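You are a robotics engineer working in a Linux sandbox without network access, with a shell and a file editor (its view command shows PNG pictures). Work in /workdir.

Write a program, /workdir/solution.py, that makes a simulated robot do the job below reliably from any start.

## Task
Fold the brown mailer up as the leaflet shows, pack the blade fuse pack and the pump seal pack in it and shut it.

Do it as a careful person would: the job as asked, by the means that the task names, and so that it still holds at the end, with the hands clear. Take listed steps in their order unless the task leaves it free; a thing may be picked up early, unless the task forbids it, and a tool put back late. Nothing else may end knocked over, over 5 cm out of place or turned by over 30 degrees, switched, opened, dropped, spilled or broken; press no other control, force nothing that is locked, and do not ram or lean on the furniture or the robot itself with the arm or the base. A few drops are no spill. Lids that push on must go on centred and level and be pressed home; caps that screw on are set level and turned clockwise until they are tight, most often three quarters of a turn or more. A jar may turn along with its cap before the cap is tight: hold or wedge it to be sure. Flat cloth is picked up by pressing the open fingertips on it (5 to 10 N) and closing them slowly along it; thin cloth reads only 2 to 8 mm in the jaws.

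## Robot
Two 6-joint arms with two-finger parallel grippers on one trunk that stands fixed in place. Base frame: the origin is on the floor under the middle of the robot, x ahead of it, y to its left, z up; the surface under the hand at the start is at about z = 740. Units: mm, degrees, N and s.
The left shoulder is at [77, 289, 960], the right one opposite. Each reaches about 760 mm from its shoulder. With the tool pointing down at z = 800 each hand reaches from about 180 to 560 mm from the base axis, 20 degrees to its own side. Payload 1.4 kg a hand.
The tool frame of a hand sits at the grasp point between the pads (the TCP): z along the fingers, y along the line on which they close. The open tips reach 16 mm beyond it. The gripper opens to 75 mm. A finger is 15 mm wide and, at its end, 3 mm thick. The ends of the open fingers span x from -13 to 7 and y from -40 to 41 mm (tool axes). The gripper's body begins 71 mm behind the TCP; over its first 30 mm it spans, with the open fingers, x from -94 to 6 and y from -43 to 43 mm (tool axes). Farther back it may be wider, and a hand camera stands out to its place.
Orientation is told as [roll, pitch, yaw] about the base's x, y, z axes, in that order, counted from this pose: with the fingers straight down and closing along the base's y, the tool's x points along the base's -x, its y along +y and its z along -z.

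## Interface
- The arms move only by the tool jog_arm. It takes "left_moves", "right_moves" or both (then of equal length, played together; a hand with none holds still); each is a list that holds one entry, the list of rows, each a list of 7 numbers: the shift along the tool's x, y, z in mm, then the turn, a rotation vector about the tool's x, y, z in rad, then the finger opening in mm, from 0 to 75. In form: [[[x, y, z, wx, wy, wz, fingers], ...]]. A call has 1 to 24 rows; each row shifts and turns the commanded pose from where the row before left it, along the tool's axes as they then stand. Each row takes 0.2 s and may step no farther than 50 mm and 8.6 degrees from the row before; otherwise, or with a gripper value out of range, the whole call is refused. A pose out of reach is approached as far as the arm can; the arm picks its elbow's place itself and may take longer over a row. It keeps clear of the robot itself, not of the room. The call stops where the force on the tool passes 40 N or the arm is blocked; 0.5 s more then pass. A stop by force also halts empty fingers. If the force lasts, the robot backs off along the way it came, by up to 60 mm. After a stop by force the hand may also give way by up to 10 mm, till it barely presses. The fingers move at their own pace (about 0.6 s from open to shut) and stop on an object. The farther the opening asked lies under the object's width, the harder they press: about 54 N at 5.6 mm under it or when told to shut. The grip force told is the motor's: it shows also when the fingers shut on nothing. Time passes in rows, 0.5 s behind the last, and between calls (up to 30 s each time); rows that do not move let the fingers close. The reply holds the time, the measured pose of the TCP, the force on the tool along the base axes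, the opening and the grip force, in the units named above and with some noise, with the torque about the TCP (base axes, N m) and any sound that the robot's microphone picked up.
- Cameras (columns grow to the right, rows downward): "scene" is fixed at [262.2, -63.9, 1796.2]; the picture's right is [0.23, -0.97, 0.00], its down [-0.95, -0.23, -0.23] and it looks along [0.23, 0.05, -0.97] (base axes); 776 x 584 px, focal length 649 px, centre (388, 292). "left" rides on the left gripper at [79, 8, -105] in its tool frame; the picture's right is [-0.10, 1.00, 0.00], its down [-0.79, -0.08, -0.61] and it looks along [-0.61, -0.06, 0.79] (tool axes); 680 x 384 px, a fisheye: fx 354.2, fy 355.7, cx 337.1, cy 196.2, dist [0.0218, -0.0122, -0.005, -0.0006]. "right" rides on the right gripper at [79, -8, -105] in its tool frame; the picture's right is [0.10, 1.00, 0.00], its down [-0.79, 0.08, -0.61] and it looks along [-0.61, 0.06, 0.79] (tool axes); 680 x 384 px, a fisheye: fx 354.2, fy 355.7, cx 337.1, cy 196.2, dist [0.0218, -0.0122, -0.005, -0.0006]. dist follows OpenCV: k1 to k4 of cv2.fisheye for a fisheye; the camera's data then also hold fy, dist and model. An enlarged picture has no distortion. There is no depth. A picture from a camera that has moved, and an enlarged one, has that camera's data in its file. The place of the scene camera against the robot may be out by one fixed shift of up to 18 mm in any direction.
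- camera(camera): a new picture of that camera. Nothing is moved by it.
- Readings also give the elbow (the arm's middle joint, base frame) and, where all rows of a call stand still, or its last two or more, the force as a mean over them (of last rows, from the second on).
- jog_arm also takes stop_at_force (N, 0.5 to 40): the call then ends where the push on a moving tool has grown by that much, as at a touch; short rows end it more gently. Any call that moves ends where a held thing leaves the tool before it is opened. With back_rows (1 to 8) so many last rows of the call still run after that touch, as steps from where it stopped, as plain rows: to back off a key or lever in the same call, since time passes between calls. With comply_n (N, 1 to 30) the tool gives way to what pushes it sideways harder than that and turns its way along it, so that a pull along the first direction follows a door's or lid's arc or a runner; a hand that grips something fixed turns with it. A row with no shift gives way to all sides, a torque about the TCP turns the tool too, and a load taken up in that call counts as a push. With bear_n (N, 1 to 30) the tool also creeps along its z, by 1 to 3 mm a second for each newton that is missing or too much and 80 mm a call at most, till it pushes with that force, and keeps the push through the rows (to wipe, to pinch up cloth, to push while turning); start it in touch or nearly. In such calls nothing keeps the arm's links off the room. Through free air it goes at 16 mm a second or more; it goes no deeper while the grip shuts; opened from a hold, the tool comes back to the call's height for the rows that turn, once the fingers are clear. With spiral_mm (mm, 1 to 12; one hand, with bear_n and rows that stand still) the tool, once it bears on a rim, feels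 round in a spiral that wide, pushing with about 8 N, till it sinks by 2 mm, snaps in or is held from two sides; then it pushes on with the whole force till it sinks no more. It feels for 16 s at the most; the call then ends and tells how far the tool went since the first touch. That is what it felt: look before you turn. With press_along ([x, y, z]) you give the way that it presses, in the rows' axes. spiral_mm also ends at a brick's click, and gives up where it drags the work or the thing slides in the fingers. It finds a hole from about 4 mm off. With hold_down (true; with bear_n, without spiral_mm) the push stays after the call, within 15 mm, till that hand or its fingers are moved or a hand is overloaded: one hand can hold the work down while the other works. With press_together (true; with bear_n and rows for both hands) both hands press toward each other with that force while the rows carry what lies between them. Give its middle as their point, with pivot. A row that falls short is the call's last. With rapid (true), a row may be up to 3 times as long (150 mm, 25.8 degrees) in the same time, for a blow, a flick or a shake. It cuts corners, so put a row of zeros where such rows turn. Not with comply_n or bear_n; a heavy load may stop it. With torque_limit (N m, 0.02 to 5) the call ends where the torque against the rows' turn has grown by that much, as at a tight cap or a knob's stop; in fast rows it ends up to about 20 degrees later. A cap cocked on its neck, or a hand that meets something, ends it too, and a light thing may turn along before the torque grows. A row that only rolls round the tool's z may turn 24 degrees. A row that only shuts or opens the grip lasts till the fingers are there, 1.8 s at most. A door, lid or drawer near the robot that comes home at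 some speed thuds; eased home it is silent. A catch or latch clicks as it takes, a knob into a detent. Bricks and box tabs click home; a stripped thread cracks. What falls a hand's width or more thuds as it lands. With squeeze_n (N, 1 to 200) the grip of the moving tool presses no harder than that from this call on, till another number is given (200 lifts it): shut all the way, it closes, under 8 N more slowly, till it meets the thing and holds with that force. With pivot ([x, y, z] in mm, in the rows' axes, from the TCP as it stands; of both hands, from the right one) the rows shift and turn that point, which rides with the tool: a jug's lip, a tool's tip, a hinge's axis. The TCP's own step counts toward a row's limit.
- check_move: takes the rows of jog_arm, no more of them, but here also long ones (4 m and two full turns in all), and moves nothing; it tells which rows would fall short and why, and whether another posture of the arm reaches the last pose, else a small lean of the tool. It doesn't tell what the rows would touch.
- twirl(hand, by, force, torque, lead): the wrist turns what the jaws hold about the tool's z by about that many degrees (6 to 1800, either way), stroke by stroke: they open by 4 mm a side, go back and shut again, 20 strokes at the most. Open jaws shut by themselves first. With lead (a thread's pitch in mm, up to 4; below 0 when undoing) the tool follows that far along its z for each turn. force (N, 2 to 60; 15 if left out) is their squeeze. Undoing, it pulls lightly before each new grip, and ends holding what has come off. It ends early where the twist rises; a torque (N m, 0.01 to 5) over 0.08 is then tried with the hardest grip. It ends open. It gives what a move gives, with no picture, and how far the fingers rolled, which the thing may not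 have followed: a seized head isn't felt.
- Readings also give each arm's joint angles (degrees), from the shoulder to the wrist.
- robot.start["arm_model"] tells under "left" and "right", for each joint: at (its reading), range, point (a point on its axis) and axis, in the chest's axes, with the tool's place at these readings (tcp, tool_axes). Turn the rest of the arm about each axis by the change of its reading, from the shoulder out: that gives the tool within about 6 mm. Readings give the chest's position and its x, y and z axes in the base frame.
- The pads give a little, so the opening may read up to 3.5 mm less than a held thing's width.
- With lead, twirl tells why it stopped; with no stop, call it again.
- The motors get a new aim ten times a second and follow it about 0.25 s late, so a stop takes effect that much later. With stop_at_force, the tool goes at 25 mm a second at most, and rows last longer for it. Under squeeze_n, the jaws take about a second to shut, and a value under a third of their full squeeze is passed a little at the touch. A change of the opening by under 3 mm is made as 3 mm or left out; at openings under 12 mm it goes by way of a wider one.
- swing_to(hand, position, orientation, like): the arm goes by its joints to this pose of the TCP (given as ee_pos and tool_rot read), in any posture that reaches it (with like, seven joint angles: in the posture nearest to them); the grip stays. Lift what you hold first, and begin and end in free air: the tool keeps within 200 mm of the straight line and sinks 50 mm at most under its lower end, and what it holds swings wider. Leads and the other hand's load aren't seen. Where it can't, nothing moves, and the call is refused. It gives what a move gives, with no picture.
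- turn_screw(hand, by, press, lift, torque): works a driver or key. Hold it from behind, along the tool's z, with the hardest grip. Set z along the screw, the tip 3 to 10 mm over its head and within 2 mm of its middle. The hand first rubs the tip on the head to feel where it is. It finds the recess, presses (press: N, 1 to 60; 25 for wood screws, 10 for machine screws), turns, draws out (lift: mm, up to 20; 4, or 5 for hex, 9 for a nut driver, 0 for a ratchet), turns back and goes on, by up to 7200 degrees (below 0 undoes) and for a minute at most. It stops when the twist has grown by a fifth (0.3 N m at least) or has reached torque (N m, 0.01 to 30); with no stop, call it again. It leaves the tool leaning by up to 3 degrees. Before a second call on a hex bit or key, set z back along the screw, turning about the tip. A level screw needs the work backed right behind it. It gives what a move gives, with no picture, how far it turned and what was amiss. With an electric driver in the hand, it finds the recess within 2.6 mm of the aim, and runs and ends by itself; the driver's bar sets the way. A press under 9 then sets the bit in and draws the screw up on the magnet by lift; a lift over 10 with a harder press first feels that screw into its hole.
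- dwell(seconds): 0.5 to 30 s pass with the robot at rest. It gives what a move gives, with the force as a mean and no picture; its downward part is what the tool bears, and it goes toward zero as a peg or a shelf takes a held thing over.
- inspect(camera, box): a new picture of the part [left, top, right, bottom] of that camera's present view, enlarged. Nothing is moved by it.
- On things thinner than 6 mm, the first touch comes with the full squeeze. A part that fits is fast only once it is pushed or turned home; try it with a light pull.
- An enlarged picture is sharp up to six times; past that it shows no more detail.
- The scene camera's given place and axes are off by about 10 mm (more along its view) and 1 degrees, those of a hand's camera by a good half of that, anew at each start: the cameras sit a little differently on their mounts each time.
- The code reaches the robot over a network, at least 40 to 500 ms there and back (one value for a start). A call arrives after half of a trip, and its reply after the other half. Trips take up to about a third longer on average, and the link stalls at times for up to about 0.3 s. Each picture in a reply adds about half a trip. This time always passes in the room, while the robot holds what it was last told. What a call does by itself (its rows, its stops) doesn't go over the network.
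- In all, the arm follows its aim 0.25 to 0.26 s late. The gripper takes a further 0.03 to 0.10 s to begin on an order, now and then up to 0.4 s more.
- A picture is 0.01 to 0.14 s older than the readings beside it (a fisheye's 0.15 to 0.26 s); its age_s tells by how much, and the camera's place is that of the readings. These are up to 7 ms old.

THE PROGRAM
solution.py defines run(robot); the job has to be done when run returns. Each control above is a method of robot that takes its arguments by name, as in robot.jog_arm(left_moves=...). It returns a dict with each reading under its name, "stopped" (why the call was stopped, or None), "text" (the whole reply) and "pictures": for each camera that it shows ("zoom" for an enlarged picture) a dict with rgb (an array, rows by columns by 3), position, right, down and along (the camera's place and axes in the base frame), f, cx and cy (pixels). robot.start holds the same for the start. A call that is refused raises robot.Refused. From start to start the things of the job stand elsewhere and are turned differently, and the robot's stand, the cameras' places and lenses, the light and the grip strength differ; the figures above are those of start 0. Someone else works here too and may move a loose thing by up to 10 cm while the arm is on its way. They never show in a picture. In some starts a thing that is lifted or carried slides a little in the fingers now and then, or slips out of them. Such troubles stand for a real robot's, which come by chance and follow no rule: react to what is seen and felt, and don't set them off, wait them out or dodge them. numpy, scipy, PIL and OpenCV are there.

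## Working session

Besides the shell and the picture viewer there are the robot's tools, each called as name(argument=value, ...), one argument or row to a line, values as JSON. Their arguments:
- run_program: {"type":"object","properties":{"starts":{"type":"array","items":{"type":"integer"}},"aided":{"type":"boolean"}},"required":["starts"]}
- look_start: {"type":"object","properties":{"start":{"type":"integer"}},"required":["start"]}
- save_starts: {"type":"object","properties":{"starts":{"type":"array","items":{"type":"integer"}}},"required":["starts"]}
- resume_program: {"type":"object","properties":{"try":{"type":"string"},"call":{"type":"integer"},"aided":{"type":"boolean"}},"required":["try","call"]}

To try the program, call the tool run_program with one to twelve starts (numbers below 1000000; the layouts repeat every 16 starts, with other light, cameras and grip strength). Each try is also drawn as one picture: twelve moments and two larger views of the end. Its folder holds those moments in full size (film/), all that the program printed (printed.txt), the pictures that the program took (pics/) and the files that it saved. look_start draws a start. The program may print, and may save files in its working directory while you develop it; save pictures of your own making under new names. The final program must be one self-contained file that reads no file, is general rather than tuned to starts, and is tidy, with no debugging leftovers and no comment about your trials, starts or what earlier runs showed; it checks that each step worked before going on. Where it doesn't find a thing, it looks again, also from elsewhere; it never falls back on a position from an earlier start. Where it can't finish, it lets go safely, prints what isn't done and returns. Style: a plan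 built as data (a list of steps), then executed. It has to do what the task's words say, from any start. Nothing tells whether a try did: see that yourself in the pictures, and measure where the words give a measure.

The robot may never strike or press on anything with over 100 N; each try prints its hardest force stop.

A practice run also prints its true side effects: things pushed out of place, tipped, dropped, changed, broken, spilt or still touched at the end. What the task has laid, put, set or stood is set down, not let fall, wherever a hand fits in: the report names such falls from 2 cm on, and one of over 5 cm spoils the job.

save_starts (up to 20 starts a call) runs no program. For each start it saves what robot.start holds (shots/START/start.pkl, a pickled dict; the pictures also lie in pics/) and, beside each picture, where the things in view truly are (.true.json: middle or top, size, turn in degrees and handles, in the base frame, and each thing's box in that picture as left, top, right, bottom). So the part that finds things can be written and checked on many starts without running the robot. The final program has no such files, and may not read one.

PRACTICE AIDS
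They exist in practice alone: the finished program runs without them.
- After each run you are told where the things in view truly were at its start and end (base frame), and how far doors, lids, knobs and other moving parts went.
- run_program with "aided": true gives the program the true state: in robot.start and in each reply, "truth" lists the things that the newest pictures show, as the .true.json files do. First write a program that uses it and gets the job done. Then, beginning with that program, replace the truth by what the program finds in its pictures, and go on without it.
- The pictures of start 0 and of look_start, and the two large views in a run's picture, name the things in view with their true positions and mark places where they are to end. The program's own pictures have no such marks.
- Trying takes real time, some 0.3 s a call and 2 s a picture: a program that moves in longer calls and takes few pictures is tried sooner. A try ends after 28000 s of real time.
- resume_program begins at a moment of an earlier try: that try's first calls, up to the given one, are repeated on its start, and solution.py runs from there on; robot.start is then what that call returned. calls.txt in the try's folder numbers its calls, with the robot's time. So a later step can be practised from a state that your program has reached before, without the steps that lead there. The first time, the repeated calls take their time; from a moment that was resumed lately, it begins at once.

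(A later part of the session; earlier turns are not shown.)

```bash
cd /workdir; cat dev/p6_steps.py | sed -n 1,330p
```

```text
# ---------------------------------------------------------------- the steps

EAR_LEANS = {    # the tool's lean when an ear is at 0, 75 and 150 degrees
    'back': ((-35, 29, -17), (-58, 36, 4), (-62, 33, 30)),
    'front': ((105, 33, 18), (115, 51, 4), (70, 51, -3)),
}
ROLL = (    # angle of the inner side wall from upright, outward lean of the tool and reach of the fingertip on that wall
    (15, 41, 46), (33, 34, 46), (52, 26, 47), (72, 18, 49), (90, 12, 49), (105, 8, 49), (120, 4, 48), (135, 2, 47))
CLAMP = (    # inward lean of the tool, its push outward and down, and its squeeze, while it works a side wall's tabs in
    (2, 0, 4, 6), (2, 0, 8, 40), (9, 2.5, 12, 40), (15, 4.5, 12, 40), (21, 5.5, 12, 40), (27, 5.5, 12, 40))
SET_TIME = 20     # s for which a crease is held overfolded, so that it springs back less
PACK_LEAN = 35    # degrees by which a hand leans away from the open lid while it puts a pack in
LID, TUCK = 109.6, 55.0


def along_flap(angle):
    """The direction of the lid or the tuck flap when it is turned this far forward from upright."""
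    return vec(0, -sin(angle), cos(angle))


def on_tuck(u, lid, tuck, reach, face=1):
    """A point on the tuck flap's outer face (or, for face 0, inside the card), this far from its crease."""
    corner = vec(u, 56.5, 64.4) + LID * along_flap(lid)
    return corner + reach * along_flap(lid + tuck) + face * CARD / 2 * along_flap(lid + tuck - 90)


def on_lid(u, lid, reach):
    """A point on the lid's outer face, this far from the tuck flap's crease."""
    return on_tuck(u, lid, 0, -reach)


def tuck_push(lid, tuck, reach, tuck_moment, lid_moment):
    """The force on the tuck flap that puts these moments, in N mm, on its crease and on the lid's."""
    across = tuck_moment / reach
    along = (across * (reach + LID * cos(tuck)) - lid_moment) / (LID * sin(tuck))
    return -across * along_flap(lid + tuck - 90) - along * along_flap(lid + tuck)


class Job(Bench):
    """What the steps of the plan do, and how they tell that they are done."""

    def __init__(self, robot):
        super().__init__(robot)
        self.surveyed, self.packs = None, {}
        self.loose = set()    # the sides whose walls were pressed and did not click

    def angle(self, crease):
        return self.shape.angles[crease]

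    def lid_lean(self):
        return self.angle('back') + self.angle('lid') - 90

    # ---- getting ready

    def is_calibrated(self):
        return self.surveyed is not None and np.linalg.norm(self.surveyed - self.shape.origin) < 45

    def calibrate(self):
        """Calibrate on the blank, and choose the place at which both hands can work on it."""
        if not self.survey():
            return
        self.surveyed = self.shape.origin
        if self.home is None:
            edge = table_front([self.view(camera) for camera in ('scene', *SIDE)])
            x = max(368, edge + 60)
            if -12 < x - 119.5 - edge < 18:
                x = edge + 119.5 + 18
            self.home = vec(x, 0, TABLE)

    # ---- the packs

    def locate(self, pack):
        """Search the table for a pack; the hand that is to take it."""
        for spot in (None, (280, 430), (330, 250), (260, 130)):
            if spot:
                self.rig.move({name: [Aim((spot[0], -spot[1] * side, TABLE + 200), rotz(-90) @ attitude(side, 0), 75,
                                          pace=FAST)] * 3 for name, side in SIDE.items()})
            for camera in ('scene', *SIDE):
                self.packs[pack] = find_pack(self.view(camera), pack)
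                if self.packs[pack]:
                    return 'left' if self.packs[pack][0][1] > 0 else 'right'
        raise Failed(f'the {pack} is not to be seen')

    def grasp(self, side, middle, heading, lean):
        """The aim that takes a pack across its width."""
        return max((Aim(middle + UP * (3 + lean / 18), rotz(heading + turn) @ attitude(side, 0, 0, lean), 75)
                    for turn in (90, -90)), key=lambda aim: aim.margin(side))

    def pick(self, name, pack, lean):
        """Close in on the pack, looking at it on the way, grip it and lift it a little. False if it is not in hand."""
        hand = self.rig.hands[name]
        aim = self.grasp(hand.side, *self.packs[pack], lean)
        self.rig.move({name: [Aim(aim.tip + UP * 130, aim.R, 75, pace=FAST)]})
        for distance in (80, 40, 40, 40):
            self.rig.move({name: [Aim(aim.tip - distance * aim.R[:, 2], aim.R, 75, pace=FAST)] * 3})
            before, self.packs[pack] = self.packs[pack], find_pack(self.view(name), pack)
            aim = self.packs[pack] and self.grasp(hand.side, *self.packs[pack], lean)
            if not aim or aim.margin(hand.side) < 3:
                return False
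            if distance == 40 and np.linalg.norm(self.packs[pack][0] - before[0]) < 8:
                break
        self.rig.move({name: [Aim(aim.tip - 30 * aim.R[:, 2], aim.R, 75, pace=STEADY), Aim(aim.tip, aim.R, 75, pace=GENTLE)]})
        if abs(self.rig.grip(name, 0, 12) - PACKS[pack][1][1]) > 7:
            self.rig.grip(name, 75)
            return False
        return self.carry(name, pack, [Aim(aim.tip + UP * 16, aim.R, 0, pace=GENTLE)])

    def carry(self, name, pack, aims):
        """Move with the pack in hand; False, with the fingers open, if it has slipped out."""
        self.rig.move({name: aims}, carrying=True)
        if self.rig.grip(name, 0, 12) > PACKS[pack][1][1] - 7:
            return True
        self.rig.grip(name, 75)
        return False

    def room_at(self, point):
        """How far a point on the table is from the blank on its way home, and from where the hands work on it."""
        shape, gaps = self.shape, [max(abs(point[1]) - 290, point[0] - self.home[0] - 70)]
        for t in np.linspace(0, 2, 15):
            origin = shape.origin + min(t, 1) * (self.home - shape.origin)
            rim = origin + RIM @ rotz(shape.yaw + max(t - 1, 0) * (-90 - shape.yaw)).T
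            gaps.append(np.linalg.norm((rim - point)[:, :2], axis=1).min() - 10)
        return min(gaps)

    def is_aside(self, pack):
        self.locate(pack)
        return self.room_at(self.packs[pack][0]) > 52

    def put_aside(self, pack):
        """Set a pack down clear of the work, lying the way in which it is to be picked up later."""
        name = 'left' if self.packs[pack][0][1] > 0 else 'right'
        side = SIDE[name]
        spots = [vec(self.home[0] + dx, -side * y, TABLE + 3) for dx, y in ((95, 385), (20, 390), (140, 330), (-40, 380))]
        spot, R = max(spots, key=lambda spot: min(self.room_at(spot), 75)), rotz(-90) @ attitude(side, 0)
        if self.pick(name, pack, 0) and self.carry(name, pack, [Aim(spot + UP * 14, R, 0, pace=100)]):
            self.rig.move({name: [Aim(spot - UP, R, 0, pace=SLOW)]})
            self.rig.grip(name, 75)
        self.park(name)

    def is_packed(self, pack, _):
        """Whether a camera sees the pack lying on the floor of the box."""
        M = rotz(self.shape.yaw)
        top = self.shape.origin + (table_grid((-88, 89), (-52, 53), 3, CARD + PACKS[pack][1][2]) - UP * TABLE) @ M.T
        for camera in ('scene', *SIDE):
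            view = self.view(camera, True)
            shown = view.clear(top) & (self.shape.cast(view.place, top.reshape(-1, 3))[1] > 0).reshape(top.shape[:2])
            if (shown & (view.sample(pack_colour(view, pack), top) > 0.5)).sum() * 9 > 500:
                return True
        return False

    def pack(self, pack, u):
        """Lay a pack on the floor of the box, this far to the right of its middle."""
        self.let_go()
        name = self.locate(pack)
        if self.grasp(SIDE[name], *self.packs[pack], PACK_LEAN).margin(SIDE[name]) < 8 or not self.pick(name, pack, PACK_LEAN):
            self.locate(pack)
            self.put_aside(pack)
        else:
            way, u = self.way(name), u * SIDE[name]
            way.to((max(way.tip()[0], 180), way.tip()[1], 22), pace=100).to((180, -4, 24), (0, 0, PACK_LEAN))
            way.to((175, -4, 92)).to((u, -4, 92))
            if self.carry(name, pack, way.aims):
                way = self.way(name).to((u, 4, 55), pace=STEADY).to((u, 6, 22))
                self.run(way.to().to(), carrying=True)
                self.run(way.to((u, 6, 6), pace=SLOW), carrying=True)
                self.rig.grip(name, way.hand.width + 8)
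            way = self.way(name)
            self.run(way.to((way.tip()[0], -4, 105), pace=STEADY).to(by=(60, -20, 25), pace=FAST))
        self.see()

    # ---- front and back walls

    def lift_walls(self):
        """Lift the blank by its front edge to break the back wall's crease, then stand the front wall up."""
        self.hold('left', 'back wall')
        way, out, hinge = self.way('right'), -BACK, vec(45, 56.5, CARD / 2)
        way.to((110, -100, 120), (90, 15, 10), 60, 1, NONE, FAST)
        pivot, radius = self.catch(way, vec(45, 56.5, 0), vec(45, -119.5, 0), ((90, 0, 8),) * 2, 60, 1)
        self.run(way.arc(pivot, out, radius, (3, 6, 10, 15, 20, 25, 30, 35, 40), 0.7, 3.5, SLOW,
                         lambda angle: (90, min(angle - 3, 22), 8)))
        caught = abs(np.linalg.norm((way.tip() - pivot)[1:]) - radius) < 7
        self.run(way.arc(pivot, out, radius, (30, 20, 12), 0.5, 2, STEADY).to(by=14 * out, push=NONE))
        if not caught:
            self.run(way.to(by=(0, 0, 70)))
            return
        self.run(way.to((45, -128, 5)))
        self.run(way.to((45, -119, 5), push=2.5 * BACK, pace=SLOW))
        for angle, radius in ((6, 175), (21.5, 173), (42, 169), (63, 166), (85, 164), (100, 163)):
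            way.arc(hinge, out, radius, [angle], 1.2, 2.5 * max(cos(angle), 0), 80)
        self.run(way)
        self.run(way.arc(hinge, out, 150, [100], 1.2, 1, SLOW))
        self.rig.wait(8)
        self.run(way.arc(hinge, out, 150, (90, 80, 72), 0.5, 0, STEADY))
        self.run(way.to(gap=0, push=NONE).to().to().to())

        def pinch_at(floor, wall):
            tip = hinge + 113 * vec(0, -cos(floor), sin(floor)) + 37 * vec(0, -cos(wall), sin(wall))
            return way.to(tip, (90, 22, 0, 90 - wall), finger=0, pace=STEADY)

        self.run(pinch_at(55, 85))
        holder = self.way('left')
        holder.to(holder.tip(), push=-UP * 2).to(by=UP * 8, push=NONE, pace=SLOW).to((200, 60, 110), (90, 35, 0), pace=FAST)
        self.run(holder)
        self.holder = self.held = None
        for floor in (40, 25, 10, 0):
            pinch_at(floor, 90)
        self.run(way.to(push=-2 * UP))
        pinch_at(0, 105)
        self.run(pinch_at(0, 115))
        self.rig.wait(3)
        self.run(pinch_at(0, 80))
        self.run(way.to(gap=40, push=NONE).to().to().to(by=UP * 70).to((150, -70, 135), pace=FAST))
        self.see({'back': 48, 'front': 62})

    @contextmanager
    def back_wall_at(self, name, top):
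        """Keep the back wall pushed forward to this angle, by the lid's wing."""
        way, start = self.way(name), self.angle('back')
        hinge = vec(106, 63.5, CARD / 2)

        def swing(angle, force):
            way.arc(hinge + UP * 3 * (angle > 110), BACK, np.interp(angle, (40, 80), (120, 135)), [angle], force, 0, STEADY,
                    lambda angle: (max(0, 0.9 * (90 - angle)), 60, 0))

        behind = hinge + np.interp(start - 14, (40, 80), (120, 135)) * vec(0, cos(start - 14), sin(start - 14))
        way.to((210, 0, 150), (30, 55, 0), 0, 0, NONE, FAST).to(behind + (62, -45, 25), (max(0, 0.9 * (90 - start)), 60, 0))
        way.to(behind + (50, -4, 0))
        self.run(way.to(behind, pace=STEADY))
        for angle in np.linspace(start - 5, top, int((top - start) / 11) + 3):
            swing(angle, 1.4 * np.clip((angle - start + 10) / 60, 0, 1))
        self.follow(way, 0.8)
        yield
        for angle in np.arange(top - 20, 65, -20):
            swing(angle, max(0, (angle - 90) / 60))
        self.run(way.to(by=(60, 0, 0), pace=FAST).to(by=(35, -50, 20)))

    def fold_back_wall(self):
        self.hold('left', 'side flap')
        with self.back_wall_at('right', 157):
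            self.rig.wait(SET_TIME)
        self.see({'back': 83})

    def fold_front_wall(self):
        self.hold('left', 'side flap')
        way, start, hinge = self.way('right'), self.angle('front'), vec(-30, -56.5, CARD / 2)

        def at(angle):
            return (hinge + 48 * vec(0, -cos(angle), sin(angle)) - CARD / 2 * vec(0, sin(angle), cos(angle))
                    - 15 * max(0, cos(angle + 5)) * BACK)

        way.to((190, -60, 150), (90, 30, 5), 38, 1, NONE, FAST).to(at(start - 12) + (0, -6, 70), (90, 20, 5))
        self.run(way.to(by=UP * -70, pace=STEADY))
        for angle in np.linspace(start, 148, 9):
            way.to(at(angle), push=4 * np.clip((angle - start + 10) / 60, 0, 1) * vec(0, sin(angle), cos(angle)), pace=GENTLE)
        self.run(way)
        self.rig.wait(SET_TIME)
        for angle in (130, 110, 90, 75):
            way.to(at(angle), push=4 * max(0, (angle - 85) / 65) * vec(0, sin(angle), cos(angle)))
        self.run(way.to(by=(0, -6, 60), pace=STEADY).to((150, -60, 140), pace=FAST))
        self.see({'front': 83})

    def fold_ear(self, name, wall):
        self.hold(OTHER[name], 'side flap')
        way, side, tilt = self.way(name), -1 if wall == 'front' else 1, 84
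        inward = vec(0, -side * sin(tilt), cos(tilt))
        hinge = vec(95, 56.5 * side, CARD / 2) + 13 * vec(0, side * cos(tilt), sin(tilt))

        def lean(angle):
            return [np.interp(angle + 10, (0, 75, 150), values) for values in zip(*EAR_LEANS[wall])]

        start = hinge + 36 * RIGHT - 19 * inward
        if wall == 'back':
            way.to((220, 20, 120), (-10, 35, 0), 0, 0, NONE, FAST).to(start + (85, -5, 65), lean(-10)).to(start + (32, 0, 18))
        else:
            start += (-2, 3, 7)
            way.to(start + (10, 15, 80), lean(-10), 0, 0, NONE, FAST).to(start + (5, -4, 50))
        self.run(way.to(start, pace=STEADY))
        for angle in np.linspace(0, 153, 10):
            way.arc(hinge, RIGHT, 36, [angle - 10], 1.2 * min(1, angle / 25), 0.2, GENTLE, lean, inward)
        if self.follow(way.to()):
            self.rig.wait(SET_TIME)
            for angle in (130, 110, 90, 70):
                way.arc(hinge, RIGHT, 36, [angle - 10], max(0, (angle - 90) / 60), 0, GENTLE, lean, inward)
            way.to(by=(25, 0, 15), pace=FAST)
        else:
            way.to(way.tip(), push=NONE).to(by=(15, 0, 40), pace=STEADY)
        self.run(way.to(by=(45, 0, 55), pace=FAST))
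        self.see({wall: self.angle(wall), f'{name} {wall} ear': 88})

    def straighten(self, wall):
        """Nudge a wall that has sagged outward back to upright."""
        name = OTHER[self.holder] if self.holder else 'right'
        self.hold(OTHER[name], 'side flap')
        if wall == 'back':
            with self.back_wall_at(name, 96):
                self.rig.wait(1)
        else:
            way, hinge, out = self.way(name), vec(60, -60, CARD / 2), -BACK
            start = hinge + 50 * vec(0, -cos(self.angle(wall) - 18), sin(self.angle(wall) - 18))
            self.run(way.to((180, -60, 150), (90, 25, 5), 0, 0, NONE, FAST).to(start + UP * 60).to(start, pace=STEADY))
            self.follow(way.arc(hinge, out, 50, [75], 0.4, 0, STEADY).arc(hinge, out, 50, (86, 93), 1.3, 0, STEADY))
            self.run(way.arc(hinge, out, 50, [70], 0, 0, STEADY).to(by=UP * 60, pace=FAST))
        self.see({wall: 83})

    # ---- side walls

    def lift_side(self, name):
        """Lift a side flap off the table, so far that it stays a little raised."""
        self.hold(OTHER[name], 'front wall')
        way = self.way(name).to((235, -6, 90), (0, 8, 0), 50, -1, NONE, FAST)
        hinge, radius = self.catch(way, vec(98.3, -6, 0), vec(229.7, -6, 0), ((0, 8, 0), (0, 15, 0)), 50, -1)
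        self.run(way.arc(hinge, RIGHT, radius, [3], 0.1, 3.5, 15, lambda angle: (0, 42, 0)))
        for angle, under in ((12, 0), (24, 3), (36, 8), (48, 13), (58, 16)):
            way.arc(hinge, RIGHT, radius - under, [angle], 0.85 * min(1, angle / 22), 3.5 * (1 - angle / 60), 30)
        self.run(way)
        way.arc(hinge, RIGHT, radius - 14, (45, 33, 22), 0.2, 0, STEADY).to(by=(36, 0, -5), push=NONE)
        self.run(way.to(by=(5, 0, 70), pace=FAST))
        self.see({f'{name} outer': 24})

    def raise_side(self, way, v, forward):
        """Bring a side wall upright, with the inner finger over its inner half; the angle at which that half then is."""
        base, start = vec(98.3, v, CARD / 2), self.angle(f'{way.name} outer')
        curl = self.angle(f'{way.name} top') + self.angle(f'{way.name} inner')
        if curl < 60:
            way.to((255, v, 95), (0, 48, forward), 0, 0, NONE, FAST).to((250, v, 25)).to((235, v, 14), pace=STEADY)
            way.to((208, v, 14)).arc(base, RIGHT, 110, [20], 0.2).arc(base, RIGHT, 110, (35, 50), 0.5)
            self.run(way.to(gap=75, finger=1).to().to())
            self.follow(way.arc(base, RIGHT, 110, (62, 76, 88), 0.8))
```

```bash
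cd /workdir; cat dev/p6_steps.py | sed -n 330,640p
```

```text
            self.follow(way.arc(base, RIGHT, 110, (62, 76, 88), 0.8))
            return 0
        base += 3 * RIGHT
        foot = base + 52 * vec(cos(start - 10), 0, sin(start - 10))
        self.run(way.to(foot + (25, 0, 65), (0, 48, forward), 75, -1, NONE, FAST).to(foot + (20, 0, 15)).to(foot, pace=STEADY))
        self.follow(way.arc(base, RIGHT, 52, np.linspace(start, 90, 5), 1.5, 0, GENTLE,
                            lambda angle: (0, min(48, 115 - angle), forward)))
        self.run(way.to(lean=(0, 10, forward), gap=60))
        return 100

    def is_rolled(self, name):
        return self.stands(name) and name not in self.loose

    def stands(self, name):
        return self.angle(f'{name} outer') > 78 and self.angle(f'{name} top') + self.angle(f'{name} inner') > 150

    def roll_side(self, name):
        """Raise a side wall, roll its inner half over the ears and work its tabs into the slots."""
        v, forward = -22, 21

        def roll(rows, held):
            for angle, out, radius in rows:
                push = vec(min(-2.2 * cos(angle), -0.5), 0, -2.2 * sin(angle)) if held else -2 * UP
                tip = vec(95 - 5 * np.clip((angle - 70) / 30, 0, 1) - radius * sin(angle), v, 64 + radius * cos(angle))
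                gap = (100 - tip[0]) * cos(out) + (66 - tip[2]) * sin(max(0, -out)) + max(0, (130 - angle) / 4)
                way.to(tip, (0, out, forward), min(75, gap) if angle > 100 else 75, 1, push, GENTLE)
            return way

        def astride(lean, depth=30):
            """The middle between the fingertips, from the wall's top, when they clamp the wall at this lean."""
            gap = (9.5 + depth * sin(lean)) / cos(lean)
            return vec(depth * sin(lean) - gap / 2 * cos(lean), 0, -depth * cos(lean) - gap / 2 * sin(lean))

        if self.stands(name):
            way, rolled = self.way(name), True
            way.to((160, v, 130), (0, 0, forward), 48, 1, NONE, FAST).to((72, v, 90), (0, -10, forward))
            self.run(way.to((72, v, 35), pace=STEADY))
        else:
            self.hold(OTHER[name], 'front wall')
            way = self.way(name)
            start = self.raise_side(way, v, forward)
            rolled = self.follow(roll([row for row in ROLL if row[0] > start], True))
            self.run(way.to(way.tip(), push=-2 * UP))
            self.let_go()
            if rolled:
                self.run(roll(((145, -10, 46), (153, -18, 45)), False))
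        self.rig.clicks = 0
        self.loose.discard(name)
        if rolled:
            self.run(roll([(160, -22, 44)], False))
            self.run(way.to(finger=-1).to(gap=24, pace=SLOW).to().to().to().to().to(), squeeze_n=30)
            self.rig.grip(name, 0, 6)
            top = way.tip() - astride(22)
            for lean, outward, down, squeeze in CLAMP * 3:
                if not self.rig.clicks:
                    way.to(top + astride(lean, 26), (0, -lean, forward), push=(outward, 0, -down), pace=SLOW)
                    self.run(way.to(), squeeze_n=squeeze)
            self.rig.move({name: [way.hand.here()]}, squeeze_n=5)
            self.rig.grip(name, 60)
        else:
            reached = np.degrees(np.arctan2(92 - way.tip()[0], way.tip()[2] - 64))
            self.run(roll([row for row in ROLL[::-1] if 45 < row[0] < reached], False))
        self.run(way.to(way.tip(), push=NONE).to(by=(-8, 0, 30), pace=STEADY).to(by=UP * 50, lean=(0, 0, forward)))
        self.see({f'{name} outer': 90, f'{name} inner': 102, f'{name} top': 78})

    def is_locked(self, name):
        return name in self.locked

    def lock_side(self, name):
        """Press on the top of a side wall till its tabs click home."""
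        way = self.way(name).to((130, -35, 110), (90, 0, 17), 34, 0, NONE, FAST).to((94.5, -8, 90))
        self.run(way.to().to().to(by=UP * -21, pace=SLOW))
        self.run(way.to(way.tip() - UP * 2, push=-26 * UP).to())
        self.release(way)
        (self.locked if self.rig.clicks else self.loose).add(name)
        self.see({f'{name} outer': 90, f'{name} inner': 90})

    # ---- wings, tuck flap and lid

    def crease_wing(self, name):
        """Pinch a wing and swing it in, which breaks its crease."""
        self.hold(OTHER[name], 'front wall')
        way, v = self.way(name), on_lid(0, self.lid_lean(), 42)[1] - CARD / 2

        def swing(angle):
            return vec(86.8 + 38 * cos(angle), v - 38 * sin(angle), 131), (90 - angle, 45 * cos(angle), 45 * sin(angle))

        start = self.angle(f'{name} wing')
        way.to((215, 30, 200), swing(start)[1], 44, 0, NONE, FAST).to(swing(start)[0], by=(45, 0, 45))
        self.run(way.to(*swing(start), pace=STEADY).to().to())
        self.rig.grip(name, 0, 40)
        for angle in np.linspace(start, 104, 8)[1:]:
            way.to(*swing(angle))
        self.run(way)
        self.rig.wait(3)
        self.run(way.to(*swing(70)))
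        self.rig.grip(name, 36)
        self.run(way.to(by=(18, -40, 45)).to((185, -10, 175), (75, 50, 10), pace=FAST))
        self.see({f'{name} wing': 58})

    def fold_wing(self, name):
        """Fold a wing close to the lid between the fingers, so that it springs back to square."""
        self.hold(OTHER[name], 'front wall')
        way, v, start = self.way(name), on_lid(0, self.lid_lean(), 50)[1] - CARD / 2, self.angle(f'{name} wing')

        def at(angle):
            return vec(86.8 + 38 * cos(angle) + 1.4 * sin(angle), v - 38 * sin(angle) + 1.4 * cos(angle), 122)

        way.to((175, v - 30, 140), (90, 62, 0), 75, 1, NONE, FAST)
        self.run(way.to(at(start - 3) + (28, 0, 3), pace=STEADY))
        for angle, force, gap in ((start, 0.5, 75), (72, 1.8, 75), (85, 2.6, 68), (100, 2.8, 56), (115, 2.8, 46),
                                  (130, 2.6, 36), (142, 2.2, 28)):
            if angle >= start:
                way.to(at(angle), gap=gap, push=force * vec(-sin(angle), -cos(angle) * (1 if angle < 110 else 0.5), 0),
                       pace=GENTLE)
        self.follow(way)
        way.to(finger=-1).to((way.tip(-1)[0] - 3, v + 1.4, 122), gap=38 * sin(157) + CARD, push=-0.7 * RIGHT, pace=SLOW)
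        self.run(way.to().to(), squeeze_n=15)
        self.rig.wait(SET_TIME)
        way.to(finger=1).to(at(125), gap=42, push=-RIGHT, pace=GENTLE).to(at(100), gap=56, push=NONE).to(at(80), gap=62)
        self.run(way.to(by=(60, 0, 20), pace=FAST), squeeze_n=200)
        self.see({f'{name} wing': 90})

    def fold_tuck(self):
        """Pinch the tuck flap and turn it forward, then push it on with the upper finger, toward the lid's hinge.
        It is left well short of square, so that it will bear on the front wall and keep the lid shut."""
        self.hold('left', 'front wall')
        way, lid, start, reach, over = self.way('right'), self.lid_lean(), self.angle('tuck'), 40, 77
        first = min(lid + start, over)

        def bend(tuck, lid_moment, gap):
            lean, stiff = lid + lid_moment / 14, 172 if start < 50 else 172 * np.clip((tuck - start) / 60, 0, 1)
            return way.to(on_tuck(52, lean, tuck, reach - 2), (90, 22, 0, over), gap, -1,
                          tuck_push(lean, tuck, reach - 2, stiff, lid_moment), GENTLE)

        grip = on_tuck(52, lid, start, reach, 0)
        way.to((150, 10, 280) if start < 30 else (150, -50, 250), (90, 32, 0, max(8, first - 15)), 50, 0, NONE, FAST)
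        way.to(grip + 22 * RIGHT + 38 * along_flap(first + 25 * cos(first)), (90, 22, 0, first))
        self.run(way.to(grip + 20 * RIGHT + 25 * along_flap(first), pace=STEADY).to(grip).to().to())
        if start < 50:
            self.rig.grip('right', 0)
            for t in np.linspace(0, 1, 8)[1:]:
                lean, tuck = lid - 3 * t, start + t * (over - lid + 3 - start)
                way.to(on_tuck(52, lean, tuck, reach, 0), (90, 22, 0, lean + tuck), push=1.7 * t * BACK, pace=GENTLE)
            self.run(way)
            self.run(bend(over - lid + 3, -40, 0))
        for tuck, lid_moment, gap in ((84, 0, 13), (93, 25, 18), (103, 20, 24), (113, -10, 24), (120, -45, 24), (122, -55, 24)):
            bend(tuck, lid_moment, gap)
        self.follow(way, 3.5, 3)
        self.rig.wait(3)
        for tuck, share, gap in ((105, 0.5, 24), (85, 0.15, 30), (64, 0, 44)):
            way.to(on_tuck(52, lid, tuck, reach), gap=gap, push=share * tuck_push(lid, tuck, reach, 162, 0))
        self.run(way.to(by=UP * 8).to(by=(15, -50, 18), pace=STEADY).to((170, -45, 220), (90, 35, 0, 25), pace=FAST))
        self.let_go()
        self.see({'lid': self.angle('lid') + 3, 'tuck': 72})

    def tilt_lid(self):
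        """Bear down on the lid's corner and swing it half way, so that it stays leaning a little forward."""
        way, lid, tuck = self.way('right'), self.lid_lean(), self.angle('tuck')
        corner = on_tuck(8, lid, tuck, 12)
        way.to((170, 0, 220), (90, 36, 0), 24, 1, NONE, FAST).to(corner + (20, -8, 40))
        self.run(way.to(corner + UP * 5, (90, 36, 0, -10), pace=STEADY).to(corner, push=-2 * UP, pace=SLOW))
        for lean, push in ((lid + 4, (0, -0.4, -4.5)), (lid + 10, (0, 0, -5)), (22, (0, 0, -4.2)), (32, (0, 0, -3.2))):
            if lean > lid:
                way.to(on_tuck(8, lean, tuck + 12, 12), push=push, pace=GENTLE)
        self.follow(way.to(on_lid(8, 41, 17), finger=-1, push=(0, 0.6, -2.8)), 1.2)
        way.to(on_lid(8, 22, 17) + (0, 5, 6), push=NONE).to(by=(15, 0, 35), pace=FAST)
        self.run(way.to((170, -10, 220)))
        self.see({'lid': 22, 'tuck': tuck})

    def tuck_in(self):
        """Press the tuck flap in with the front finger, close the rear one on the lid, and lower both till the flap
        is behind the front wall. The rear finger stays on the lid."""
        way, lid, start = self.way('right'), self.lid_lean(), self.angle('tuck')

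        def fork(lean, tuck, bear, wider=0.0, higher=0.0):
            front, over = on_tuck(8, lean, tuck, 39), max(-8, lean + tuck / 2 - 90)
            gap = (on_lid(8, lean, 0) - front) @ along_flap(lean - 90) / cos(lean - over)
            return way.to(front + UP * higher, (90, 32 - lean / 8, 0, over), gap + wider, 1, -UP * bear, GENTLE)

        fork(lid, start, 0, 16, 45).aims[-1].pace = FAST
        self.run(fork(lid, start, 0, 16, 4).to())
        for more, share, bear, wider in ((2, 0.1, 0.4, 14), (5, 0.4, 1, 7), (7, 0.7, 1.6, 2), (9, 1, 2, 0)):
            fork(min(lid + more, 46), start + share * (114 - start), bear, wider)
        for squeeze in (114, 124, 134):
            fork(max(lid, 39), squeeze, 2)
            self.follow(fork(46, squeeze, 2), 1.2)
            views = [self.view('scene', True), self.view('left')]
            if self.measure(views, {'lid': 46, 'tuck': 112}) is not None and self.angle('tuck') > 108:
                way = self.way('right')
                for lean in (52, 57, 62, 67):
                    fork(lean, squeeze, 1.8)
                self.follow(way, 1.2)
                for lean, over, gap in ((69, 15, 48), (73, -3, 60), (76, -3, 75)):
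                    way.to(on_lid(8, lean, 35), (90, 25, 0, over), gap, -1, (0, -0.5, -3))
                return self.run(way)
        fork(38, 95, 1, 4)
        fork(30, start, 0, 16, 4)
        self.run(fork(30, start, 0, 16, 45).to((170, -10, 220), pace=FAST))
        return False

    def shut_lid(self):
        """Lead the tuck flap in, unless it is inside already, and press the lid home."""
        way, lid = self.way('right'), self.lid_lean()
        if lid > ENTRY:
            way.to(on_lid(8, lid, 32) + UP * 50, (90, 25, 0, -3), 75, -1, NONE, FAST)
            self.run(way.to(by=UP * -40, pace=STEADY).to(by=UP * -10, pace=SLOW))
        if lid > ENTRY or self.tuck_in():
            way = self.way('right')
            reach = LID - np.linalg.norm((way.tip() - on_tuck(0, 0, 0, -LID, 0))[1:])
            for lean in (82, 88, 91):
                way.to(on_lid(8, max(lean, lid), reach), push=-4.5 * UP, pace=GENTLE)
            self.follow(way, 1.0)
            self.run(way.to(way.tip() - UP, push=-12 * UP))
            self.rig.wait(SET_TIME)
            self.release(way, 70)
        self.see({'lid': 90, 'tuck': 68})

    def finish(self):
        """Let go of whatever the hands hold and take them clear."""
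        self.let_go()
        self.park(*SIDE)


# ---------------------------------------------------------------- the plan

def folded(**least):
    """A check that creases, given with underscores in their names, are folded at least this far."""
    return lambda job, *_: all(job.angle(name.replace('_', ' ')) >= angle for name, angle in least.items())


class Step(NamedTuple):
    what: str
    action: Callable
    arguments: tuple
    done: Callable         # tells whether the step's aim is met
    tries: int = 3
    back: int = 0          # so many earlier steps are checked again after each try
    needed: bool = True    # if not, the work goes on when its tries are used up


def straightening(wall):
    return Step(f'straighten the {wall} wall', Job.straighten, (wall,), folded(**{wall: 79}), 2, needed=False)


def ear_steps(side):
    for wall in ('back', 'front'):
        yield straightening(wall)
        yield Step(f'fold the {side} {wall} ear in', Job.fold_ear, (side, wall), folded(**{f'{side}_{wall}_ear': 76}), 4, 1)


def side_steps(side):
    yield Step(f'lift the {side} side', Job.lift_side, (side,), folded(**{f'{side}_outer': 12}), 5)
    yield Step(f'roll the {side} side wall in', Job.roll_side, (side,), Job.is_rolled, 6, 1)
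    yield Step(f'lock the {side} side wall', Job.lock_side, (side,), Job.is_locked, 4, 2)


def wing_steps(side):
    yield Step(f'crease the {side} wing', Job.crease_wing, (side,), folded(**{f'{side}_wing': 42}))
    yield Step(f'fold the {side} wing', Job.fold_wing, (side,), folded(**{f'{side}_wing': 80}), 3, 1)


PLAN = [
    Step('find the blank', Job.calibrate, (), Job.is_calibrated, 4),
    *[Step(f'clear the {pack} away', Job.put_aside, (pack,), Job.is_aside, 5) for pack in PACKS],
    Step('slide the blank to the middle', Job.go_home, (), Job.is_home, 7),
    Step('calibrate the arms there', Job.calibrate, (), Job.is_calibrated),
    Step('square the blank', Job.go_home, (), Job.is_home, 4, needed=False),
    Step('lift the front and back walls', Job.lift_walls, (), folded(front=35, back=25), 4),
    Step('fold the back wall up', Job.fold_back_wall, (), folded(back=76)),
    Step('fold the front wall up', Job.fold_front_wall, (), folded(front=76)),
    *ear_steps('right'), *ear_steps('left'), straightening('back'),
    *side_steps('right'), *side_steps('left'),
    *[Step(f'pack the {pack}', Job.pack, (pack, u), Job.is_packed, 6) for pack, u in zip(PACKS, (-32, 32))],
    *wing_steps('left'), *wing_steps('right'),
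    Step('fold the tuck flap', Job.fold_tuck, (), folded(tuck=68), 4),
    Step('tilt the lid', Job.tilt_lid, (), folded(lid=16)),
    Step('shut the lid', Job.shut_lid, (), folded(lid=85), 4),
]


def execute(job, plan):
    """Do each step till its check is met. Gives the steps that are left undone."""
    index, tries = 0, [0] * len(plan)
    try:
        while index < len(plan):
            step = plan[index]
            done = step.done(job, *step.arguments)
            if not done and tries[index] < step.tries:
                tries[index] += 1
                step.action(job, *step.arguments)
                index -= step.back
            elif done or not step.needed:
                index += 1
            else:
                raise Failed(f'could not {step.what}')
    except (Failed, job.rig.robot.Refused) as trouble:
        print(f'Stopped: {trouble}.')
    return plan[index:]


def run(robot):
    job = Job(robot)
    undone = execute(job, PLAN)
    job.finish()
    print('Not done: ' + '; '.join(step.what for step in undone) if undone else 'The mailer is folded, packed and shut.')
```

```bash
cd /workdir; cat dev/p5_base.py
```

```text
# ---------------------------------------------------------------- moves in the mailer's frame

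class Way:
    """A hand's path in the mailer's frame, given as for the right hand. What a waypoint omits stays as it was."""

    def __init__(self, job, name):
        self.name, self.hand, self.aims = name, job.rig.hands[name], []
        self.origin, self.M = job.shape.origin, rotz(job.shape.yaw)
        self.flip = vec(self.hand.side, 1, 1)

    def local(self, aim):
        return self.flip * (self.M.T @ (aim.tip - self.origin))

    def tip(self, finger=None):
        """Where the fingertip has really got to."""
        return self.local(self.hand.here(self.hand.aim.finger if finger is None else finger * self.hand.side))

    def settle(self):
        """Take the place where the fingertip rests as its aim."""
        self.hand.aim.tip = self.hand.here(self.hand.aim.finger).tip
        return self

    def arc(self, hinge, out, radius, angles, force=0.0, thrust=0.0, pace=None, lean=None, up=UP):
        """Swing the fingertip about a crease, pushing along the swing with force and toward the crease with thrust."""
        for k, angle in enumerate(angles):
            radial, ahead = cos(angle) * out + sin(angle) * up, cos(angle) * up - sin(angle) * out
            self.to(hinge + radius * radial, lean and lean(angle), push=force * ahead - thrust * radial, pace=pace)
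        return self

    def to(self, tip=None, lean=None, gap=None, finger=None, push=None, pace=None, by=(0, 0, 0)):
        last = self.aims[-1] if self.aims else self.hand.aim
        last = last.by_finger(last.finger if finger is None else finger * self.hand.side)
        tip = (self.local(last) if tip is None else np.array(tip, float)) + by
        self.aims.append(Aim(self.origin + self.M @ (self.flip * tip),
                             last.R if lean is None else self.M @ attitude(self.hand.side, *lean),
                             last.gap if gap is None else gap, last.finger,
                             last.push if push is None else self.M @ (self.flip * push), pace or last.pace))
        return self


FAST, STEADY, GENTLE, SLOW, CREEP = 200, 60, 40, 25, 10    # mm/s
NONE = (0, 0, 0)
RIGHT, BACK = vec(1, 0, 0), vec(0, 1, 0)
WATCH = (    # fingertips and leans from which a free hand looks at the mailer
    ((230, -34, 233), (25, 13, 24)), ((250, 95, 215), (46, 10, 14)), ((215, -30, 165), (75, 38, 0)))
SURVEY = (    # fingertip, lean and opening for the views that calibrate an arm
    ((60, -20, 110), (0, 0, 0), 75), ((30, 10, 70), (-78, 11, 0), 75), ((130, 60, 70), (-25, 42, 8), 75),
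    ((150, -10, 60), (78, 45, 0), 0), ((100, -60, 60), (62, 20, 26), 0), ((70, 60, 80), (0, 9, 38), 0),
    ((30, 20, 60), (125, 35, 5), 0), ((60, 40, 90), (22, 11, -11), 75), (*WATCH[0], 75))
HOLDS = {    # fingertip, lean, opening and height of approach for holding the mailer still
    'back wall': ((45, 102, 0), (90, 35, -12), 0, 50),
    'side flap': ((180, 0, 0), (90, 43, 0), 64, 50),
    'front wall': ((52, -56.5, 49), (90, 50, 0), 36, 45),
}


class Bench:
    """The hands, what is known of the mailer, and the looks and moves that many steps share."""

    def __init__(self, robot):
        self.rig = Rig(robot)
        self.shape = Shape(vec(400, 0, TABLE), -90, dict.fromkeys(NAMES[1:], 0.0))
        self.scene = np.zeros(3), np.eye(3)    # shift and turn that correct the scene camera's given pose
        self.home = None                       # where the mailer is to stand for the work
        self.holder = self.held = None
        self.locked = set()                    # the sides whose walls have clicked home

    def is_home(self, slack=1):
        return np.abs((self.shape.origin - self.home) / (5, 10, 1)).max() < slack and abs(self.shape.yaw + 90) < 3 * slack

    def way(self, name):
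        return Way(self, name)

    def run(self, *ways, **options):
        paths = {way.name: way.aims for way in ways}
        for way in ways:
            way.aims = []
        return self.rig.move(paths, **options)

    def follow(self, way, limit=2.0, patience=0):
        """Go waypoint by waypoint, adding to the push what it takes to keep the fingertip on its path.
        patience: so many more times it tries for a waypoint that it falls short of."""
        extra, path, way.aims = np.zeros(3), way.aims, []
        for aim in path:
            planned = aim.push
            for _ in range(1 + patience):
                aim.push = planned + extra
                if not self.rig.move({way.name: [aim]}):
                    return False
                short = aim.tip - way.hand.here(aim.finger).tip
                extra = extra + 0.09 * short
                extra *= limit / max(limit, np.linalg.norm(extra))
                if short[2] < -18 or np.linalg.norm(short) > 25:
                    return False
                if np.linalg.norm(short) < 4.5:
                    break
        return True

    def park(self, *names):
        paths = {}
        for name in names:
            hand = self.rig.hands[name]
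            above = vec(*hand.aim.tip[:2], max(hand.aim.tip[2], TABLE + 150))
            paths[name] = [Aim(above, hand.aim.R, hand.aim.gap, hand.aim.finger, pace=FAST),
                           Aim((280, -430 * hand.side, TABLE + 185), rotz(-90 - 25 * hand.side) @ attitude(hand.side, 0),
                               hand.aim.gap, pace=FAST)]
        self.rig.move(paths)

    def view(self, camera, enlarged=False):
        hands = self.rig.hands
        balls = np.concatenate([hand.balls(name != camera) for name, hand in hands.items()])
        if camera != 'scene':
            return View(self.rig.picture(camera), *hands[camera].camera(), balls)
        box, whole = None, self.rig.robot.start['pictures']['scene']
        if enlarged:
            place, axes = camera_pose(whole)
            pixels = project(whole, (self.shape.points - place - self.scene[0]) @ self.scene[1] @ axes)
            size = whole['rgb'].shape[1::-1]
            box = [int(v) for v in np.r_[np.maximum(pixels.min(0) - 35, 0), np.minimum(pixels.max(0) + 35, size)]]
        picture = self.rig.picture(camera, box)
        place, axes = camera_pose(picture)
        return View(picture, place + self.scene[0], self.scene[1] @ axes, balls)

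    def measure(self, views, expected):
        """Fit the mailer to these views; expected gives the likely angles of the creases just worked on.
        None if it does not fit, else how clearly the views tell those angles."""
        shape = Shape(self.shape.origin, self.shape.yaw, {**self.shape.angles, **expected})
        play = {name: 6 if name in expected or name in LARGE and angle > 15 else 1.5 for name, angle in shape.angles.items()}
        fixed = [f'{side} {part}' for side in self.locked for part in ('outer', 'top', 'inner', 'front ear', 'back ear')]
        for name in fixed + ['front', 'back'] * (len(self.locked) == 2):
            shape, play[name] = shape.folded(name, 90), 0.01
        for searching in (False, True):
            if searching:
                shape = search([self.view('scene'), *views[1:]], shape, shape.yaw + np.arange(-48, 49, 4))
            fit, leads = shape, {}
            doubted = [name for name in NAMES if name not in fixed and (name in expected or searching and name in LARGE)]
            for _ in range(2):
                rough = fit = settle(views, fit, play)
                for name in doubted:
                    fit, leads[name] = scan(views, fit, name)
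                if all(abs(fit.angles[name] - rough.angles[name]) < 15 for name in leads):
                    break
            fit, borne_out = refine(views, fit, play, (6, 4, 3))
            if borne_out:
                self.shape = fit
                hidden = ('tuck',) * int(fit.angles['lid'] > ENTRY)
                return min((leads[name] for name in expected if name in leads and name not in hidden), default=99)
        return None

    def squared(self, name, tip, lean, gap):
        """An aim near the mailer, as if that lay square to the robot."""
        side, M = SIDE[name], rotz(-90)
        return Aim(self.shape.origin + M @ (vec(side, 1, 1) * tip), M @ attitude(side, *lean), gap, pace=FAST)

    def see(self, expected=None):
        """Measure the mailer with the scene camera and the free hands; these look from more sides while in doubt."""
        free, views, lead = [name for name in SIDE if name != self.holder], [], None
        for tip, lean in WATCH:
            aims = {name: self.squared(name, tip, lean, self.rig.hands[name].aim.gap) for name in free}
            paths = {name: [aim] * 3 for name, aim in aims.items()
                     if np.linalg.norm(aim.tip - self.rig.hands[name].aim.tip) > 25}
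            if paths:
                self.rig.move(paths)
            views = [self.view('scene', True), *views[1:], *map(self.view, free)]
            lead = self.measure(views, expected or {})
            if lead is not None and lead > 5:
                break
        if lead is None:
            raise Failed('the mailer does not look as it should')

    def find_blank(self):
        """Search the table for the flat blank, with the scene camera and the hands' cameras."""
        self.park(*SIDE)
        views = [self.view(camera) for camera in ('scene', *SIDE)]
        self.shape = search(views[:1], self.shape, np.arange(-180, 180, 4))
        if views[0].clear(self.shape.points).mean() < 0.5:
            self.shape = search(views, self.shape, np.arange(-180, 180, 4))

    def survey(self):
        """Look at the flat blank from many sides with each hand, and calibrate the arms and the scene camera on it."""
        self.find_blank()
        origin, M = self.shape.origin, rotz(self.shape.yaw)
        scene = self.view('scene', True)
        scene_fit = fit_flat(scene, origin, M)
        views, tips = {}, {}
        for name, hand in self.rig.hands.items():
            views[name], images = [], {0: [], 75: []}
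            for tip, lean, gap in SURVEY:
                aim = self.squared(name, tip, lean, gap)
                aims = [Aim(aim.tip + (dx, -hand.side * dy, 0), aim.R, gap, pace=FAST)
                        for dx, dy in ((0, 0), (30, 0), (-30, 0), (0, 50), (60, 0), (-50, 50), (60, 60), (100, 30))]
                aims = [aim for aim in aims if aim.margin(hand.side) > 7]
                if aims:
                    self.rig.move({name: aims[:1] * 4})
                    view = self.view(name)
                    images[gap].append(view.picture['rgb'])
                    fit = fit_flat(view, origin, M)
                    if fit:
                        views[name].append((hand.q, hand.heading, *fit))
            if len(views[name]) < 5 or not all(images.values()):
                return False
            tips[name] = view.picture, np.r_[finger_tips(images[75], 2), finger_tips(images[0], 1)]
        origin, yaw, error = calibrate(list(self.rig.hands.values()), views, tips, origin, self.shape.yaw)
        self.shape = Shape(origin, yaw, self.shape.angles)
        if scene_fit:
            place, axes = camera_pose(scene.picture)
            self.scene = origin + rotz(yaw) @ scene_fit[0] - place, rotz(yaw) @ scene_fit[1] @ axes.T
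        return error < 1.5 and self.measure([self.view(camera, True) for camera in ('scene', *SIDE)], {}) is not None

    def press(self, way, spot, lean, gap, height, force=22):
        """Set the fingertips down on the card and bear on it."""
        way.to(spot, lean, gap, 0, NONE, FAST, UP * height).to(spot, pace=STEADY, by=UP * 10).to(spot, pace=SLOW)
        self.run(way)
        self.run(way.to(way.tip() - UP * 2, push=-UP * force))

    def release(self, way, height=60):
        way.to(way.tip(), push=-UP * 2).to(by=UP * 8, push=NONE, pace=SLOW).to(by=UP * (height - 8), pace=FAST)
        self.run(way)

    def hold(self, name, part):
        """Hold the mailer still by this part with this hand, and see where it then stands."""
        spot, lean, gap, height = HOLDS[part]
        for tries in itertools.count():
            if (self.holder, self.held) == (name, part) and np.linalg.norm(self.way(name).tip(0) - spot) < 14:
                return
            if tries == 3:
                raise Failed(f'the {name} hand gets no hold on the {part}')
            if self.holder:
                self.let_go()
                self.see()
            if part != 'front wall' and not self.is_home(5):
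                self.go_home()
            way = self.way(name)
            if part == 'front wall':
                way.to((170, -70, 130), lean, gap, 0, NONE, FAST).to(spot, by=(8, 0, height)).to(spot, pace=STEADY)
                self.run(way.to().to())
                self.rig.grip(name, 0, 40)
                grip = way.tip()
                if not self.is_home(2):
                    self.shape = Shape(self.home, -90, self.shape.angles)
                    way = self.way(name).to(grip, lean, pace=GENTLE).to().to()
                    self.run(way)
                self.run(way.to(way.tip(), push=-UP * 19))
            else:
                self.press(way, spot, lean, gap, height)
            self.holder, self.held = name, part
            self.see()

    def let_go(self):
        """Take the holding hand off the mailer."""
        if not self.holder:
            return
        way, (_, _, gap, height) = self.way(self.holder), HOLDS[self.held]
        if self.held == 'front wall':
            self.run(way.to(way.tip(), push=NONE))
            self.rig.grip(way.name, gap)
            self.run(way.to(by=(8, 0, height), pace=STEADY).to((170, -70, 130), pace=FAST))
        else:
            self.release(way, height)
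        self.holder = self.held = None

    def catch(self, way, crease, edge, leans, gap, finger):
        """Draw the pad of an open finger against a flat edge and ease that edge up, twice, to get a good purchase.
        Gives the middle and the radius of the arc on which the fingertip can now lift it."""
        out = unit(edge - crease)
        for lean, height, angles in zip(leans, (50, 10), ((0, 1, 2.5, 6, 3), (0, 1.5))):
            way.to(edge + 6 * out + UP * height, lean, gap, finger, NONE, FAST).to(by=UP * (8 - height), pace=STEADY)
            self.run(way.to(by=UP * -9, pace=CREEP))
            table = way.tip()[2]
            for force in (3, 6, 8):
                if force < 8 or (way.tip() - edge) @ out > 5:
                    self.run(way.to(edge + UP * (table - 2), push=-force * out))
            radius = (way.settle().tip() - crease) @ out
            hinge = way.tip() - radius * out
            for angle in angles:
                self.run(way.arc(hinge, out, radius, [angle], 0.04 * angle, 3.3, 15))
            if height > 10:
                self.run(way.to(by=9 * out, push=NONE))
        return hinge, radius

    def drag(self, origin, yaw):
        """Slide the mailer to this pose under a fingertip of each hand."""
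        force, ways, start = 8, [self.way(name) for name in SIDE], self.shape
        across = rotz(-90 - (start.yaw + yaw) / 2) @ vec(112 if start.angles['back'] < 20 else 180, 0, 0)
        for way in ways:
            way.to(way.flip * across * way.hand.side + UP * 90, None, 0, 0, NONE, FAST)
            way.aims[-1].R = rotz(-90) @ attitude(way.hand.side, 80, 28, 8)
            way.to(by=UP * -78, pace=STEADY).to(by=UP * -12, pace=SLOW)
        self.run(*ways)
        self.run(*[way.to(way.tip() - UP * 2, push=-UP * force) for way in ways])
        paths = {way.name: [way.hand.aim] for way in ways}
        for way in ways:
            spot, path = way.flip * way.tip() - UP * 2, paths[way.name]
            for t in np.linspace(0, 1, 7)[1:]:
                tip = start.origin + t * (origin - start.origin) + rotz(start.yaw + t * (yaw - start.yaw)) @ spot
                path.append(Aim(tip, path[0].R, 0, 0, force * (0.4 * unit(tip - path[-1].tip) - UP), STEADY))
            path[-1].tip += min(6, np.linalg.norm(path[-1].tip - path[0].tip)) * unit(path[-1].tip - path[-2].tip)
        self.rig.move(paths)
        for _ in range(2):
            self.rig.move({name: [Aim(hand.aim.tip + (paths[name][-1].tip - hand.here().tip) * vec(1, 1, 0),
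                                      hand.aim.R, 0, 0, hand.aim.push, SLOW)] for name, hand in self.rig.hands.items()})
        self.shape = Shape(origin, yaw, start.angles)
        ways = [self.way(name) for name in SIDE]
        for way in ways:
            way.to(way.tip() - UP * 2, push=-UP * force).to(push=NONE).to(by=UP * 10, pace=SLOW).to(by=UP * 80, pace=FAST)
        self.run(*ways)

    def go_home(self):
        far = np.linalg.norm(self.shape.origin - self.home) > 40
        self.drag(self.home, self.shape.yaw + np.clip(-90 - self.shape.yaw, -35, 35) * (not far))
        self.see()
```

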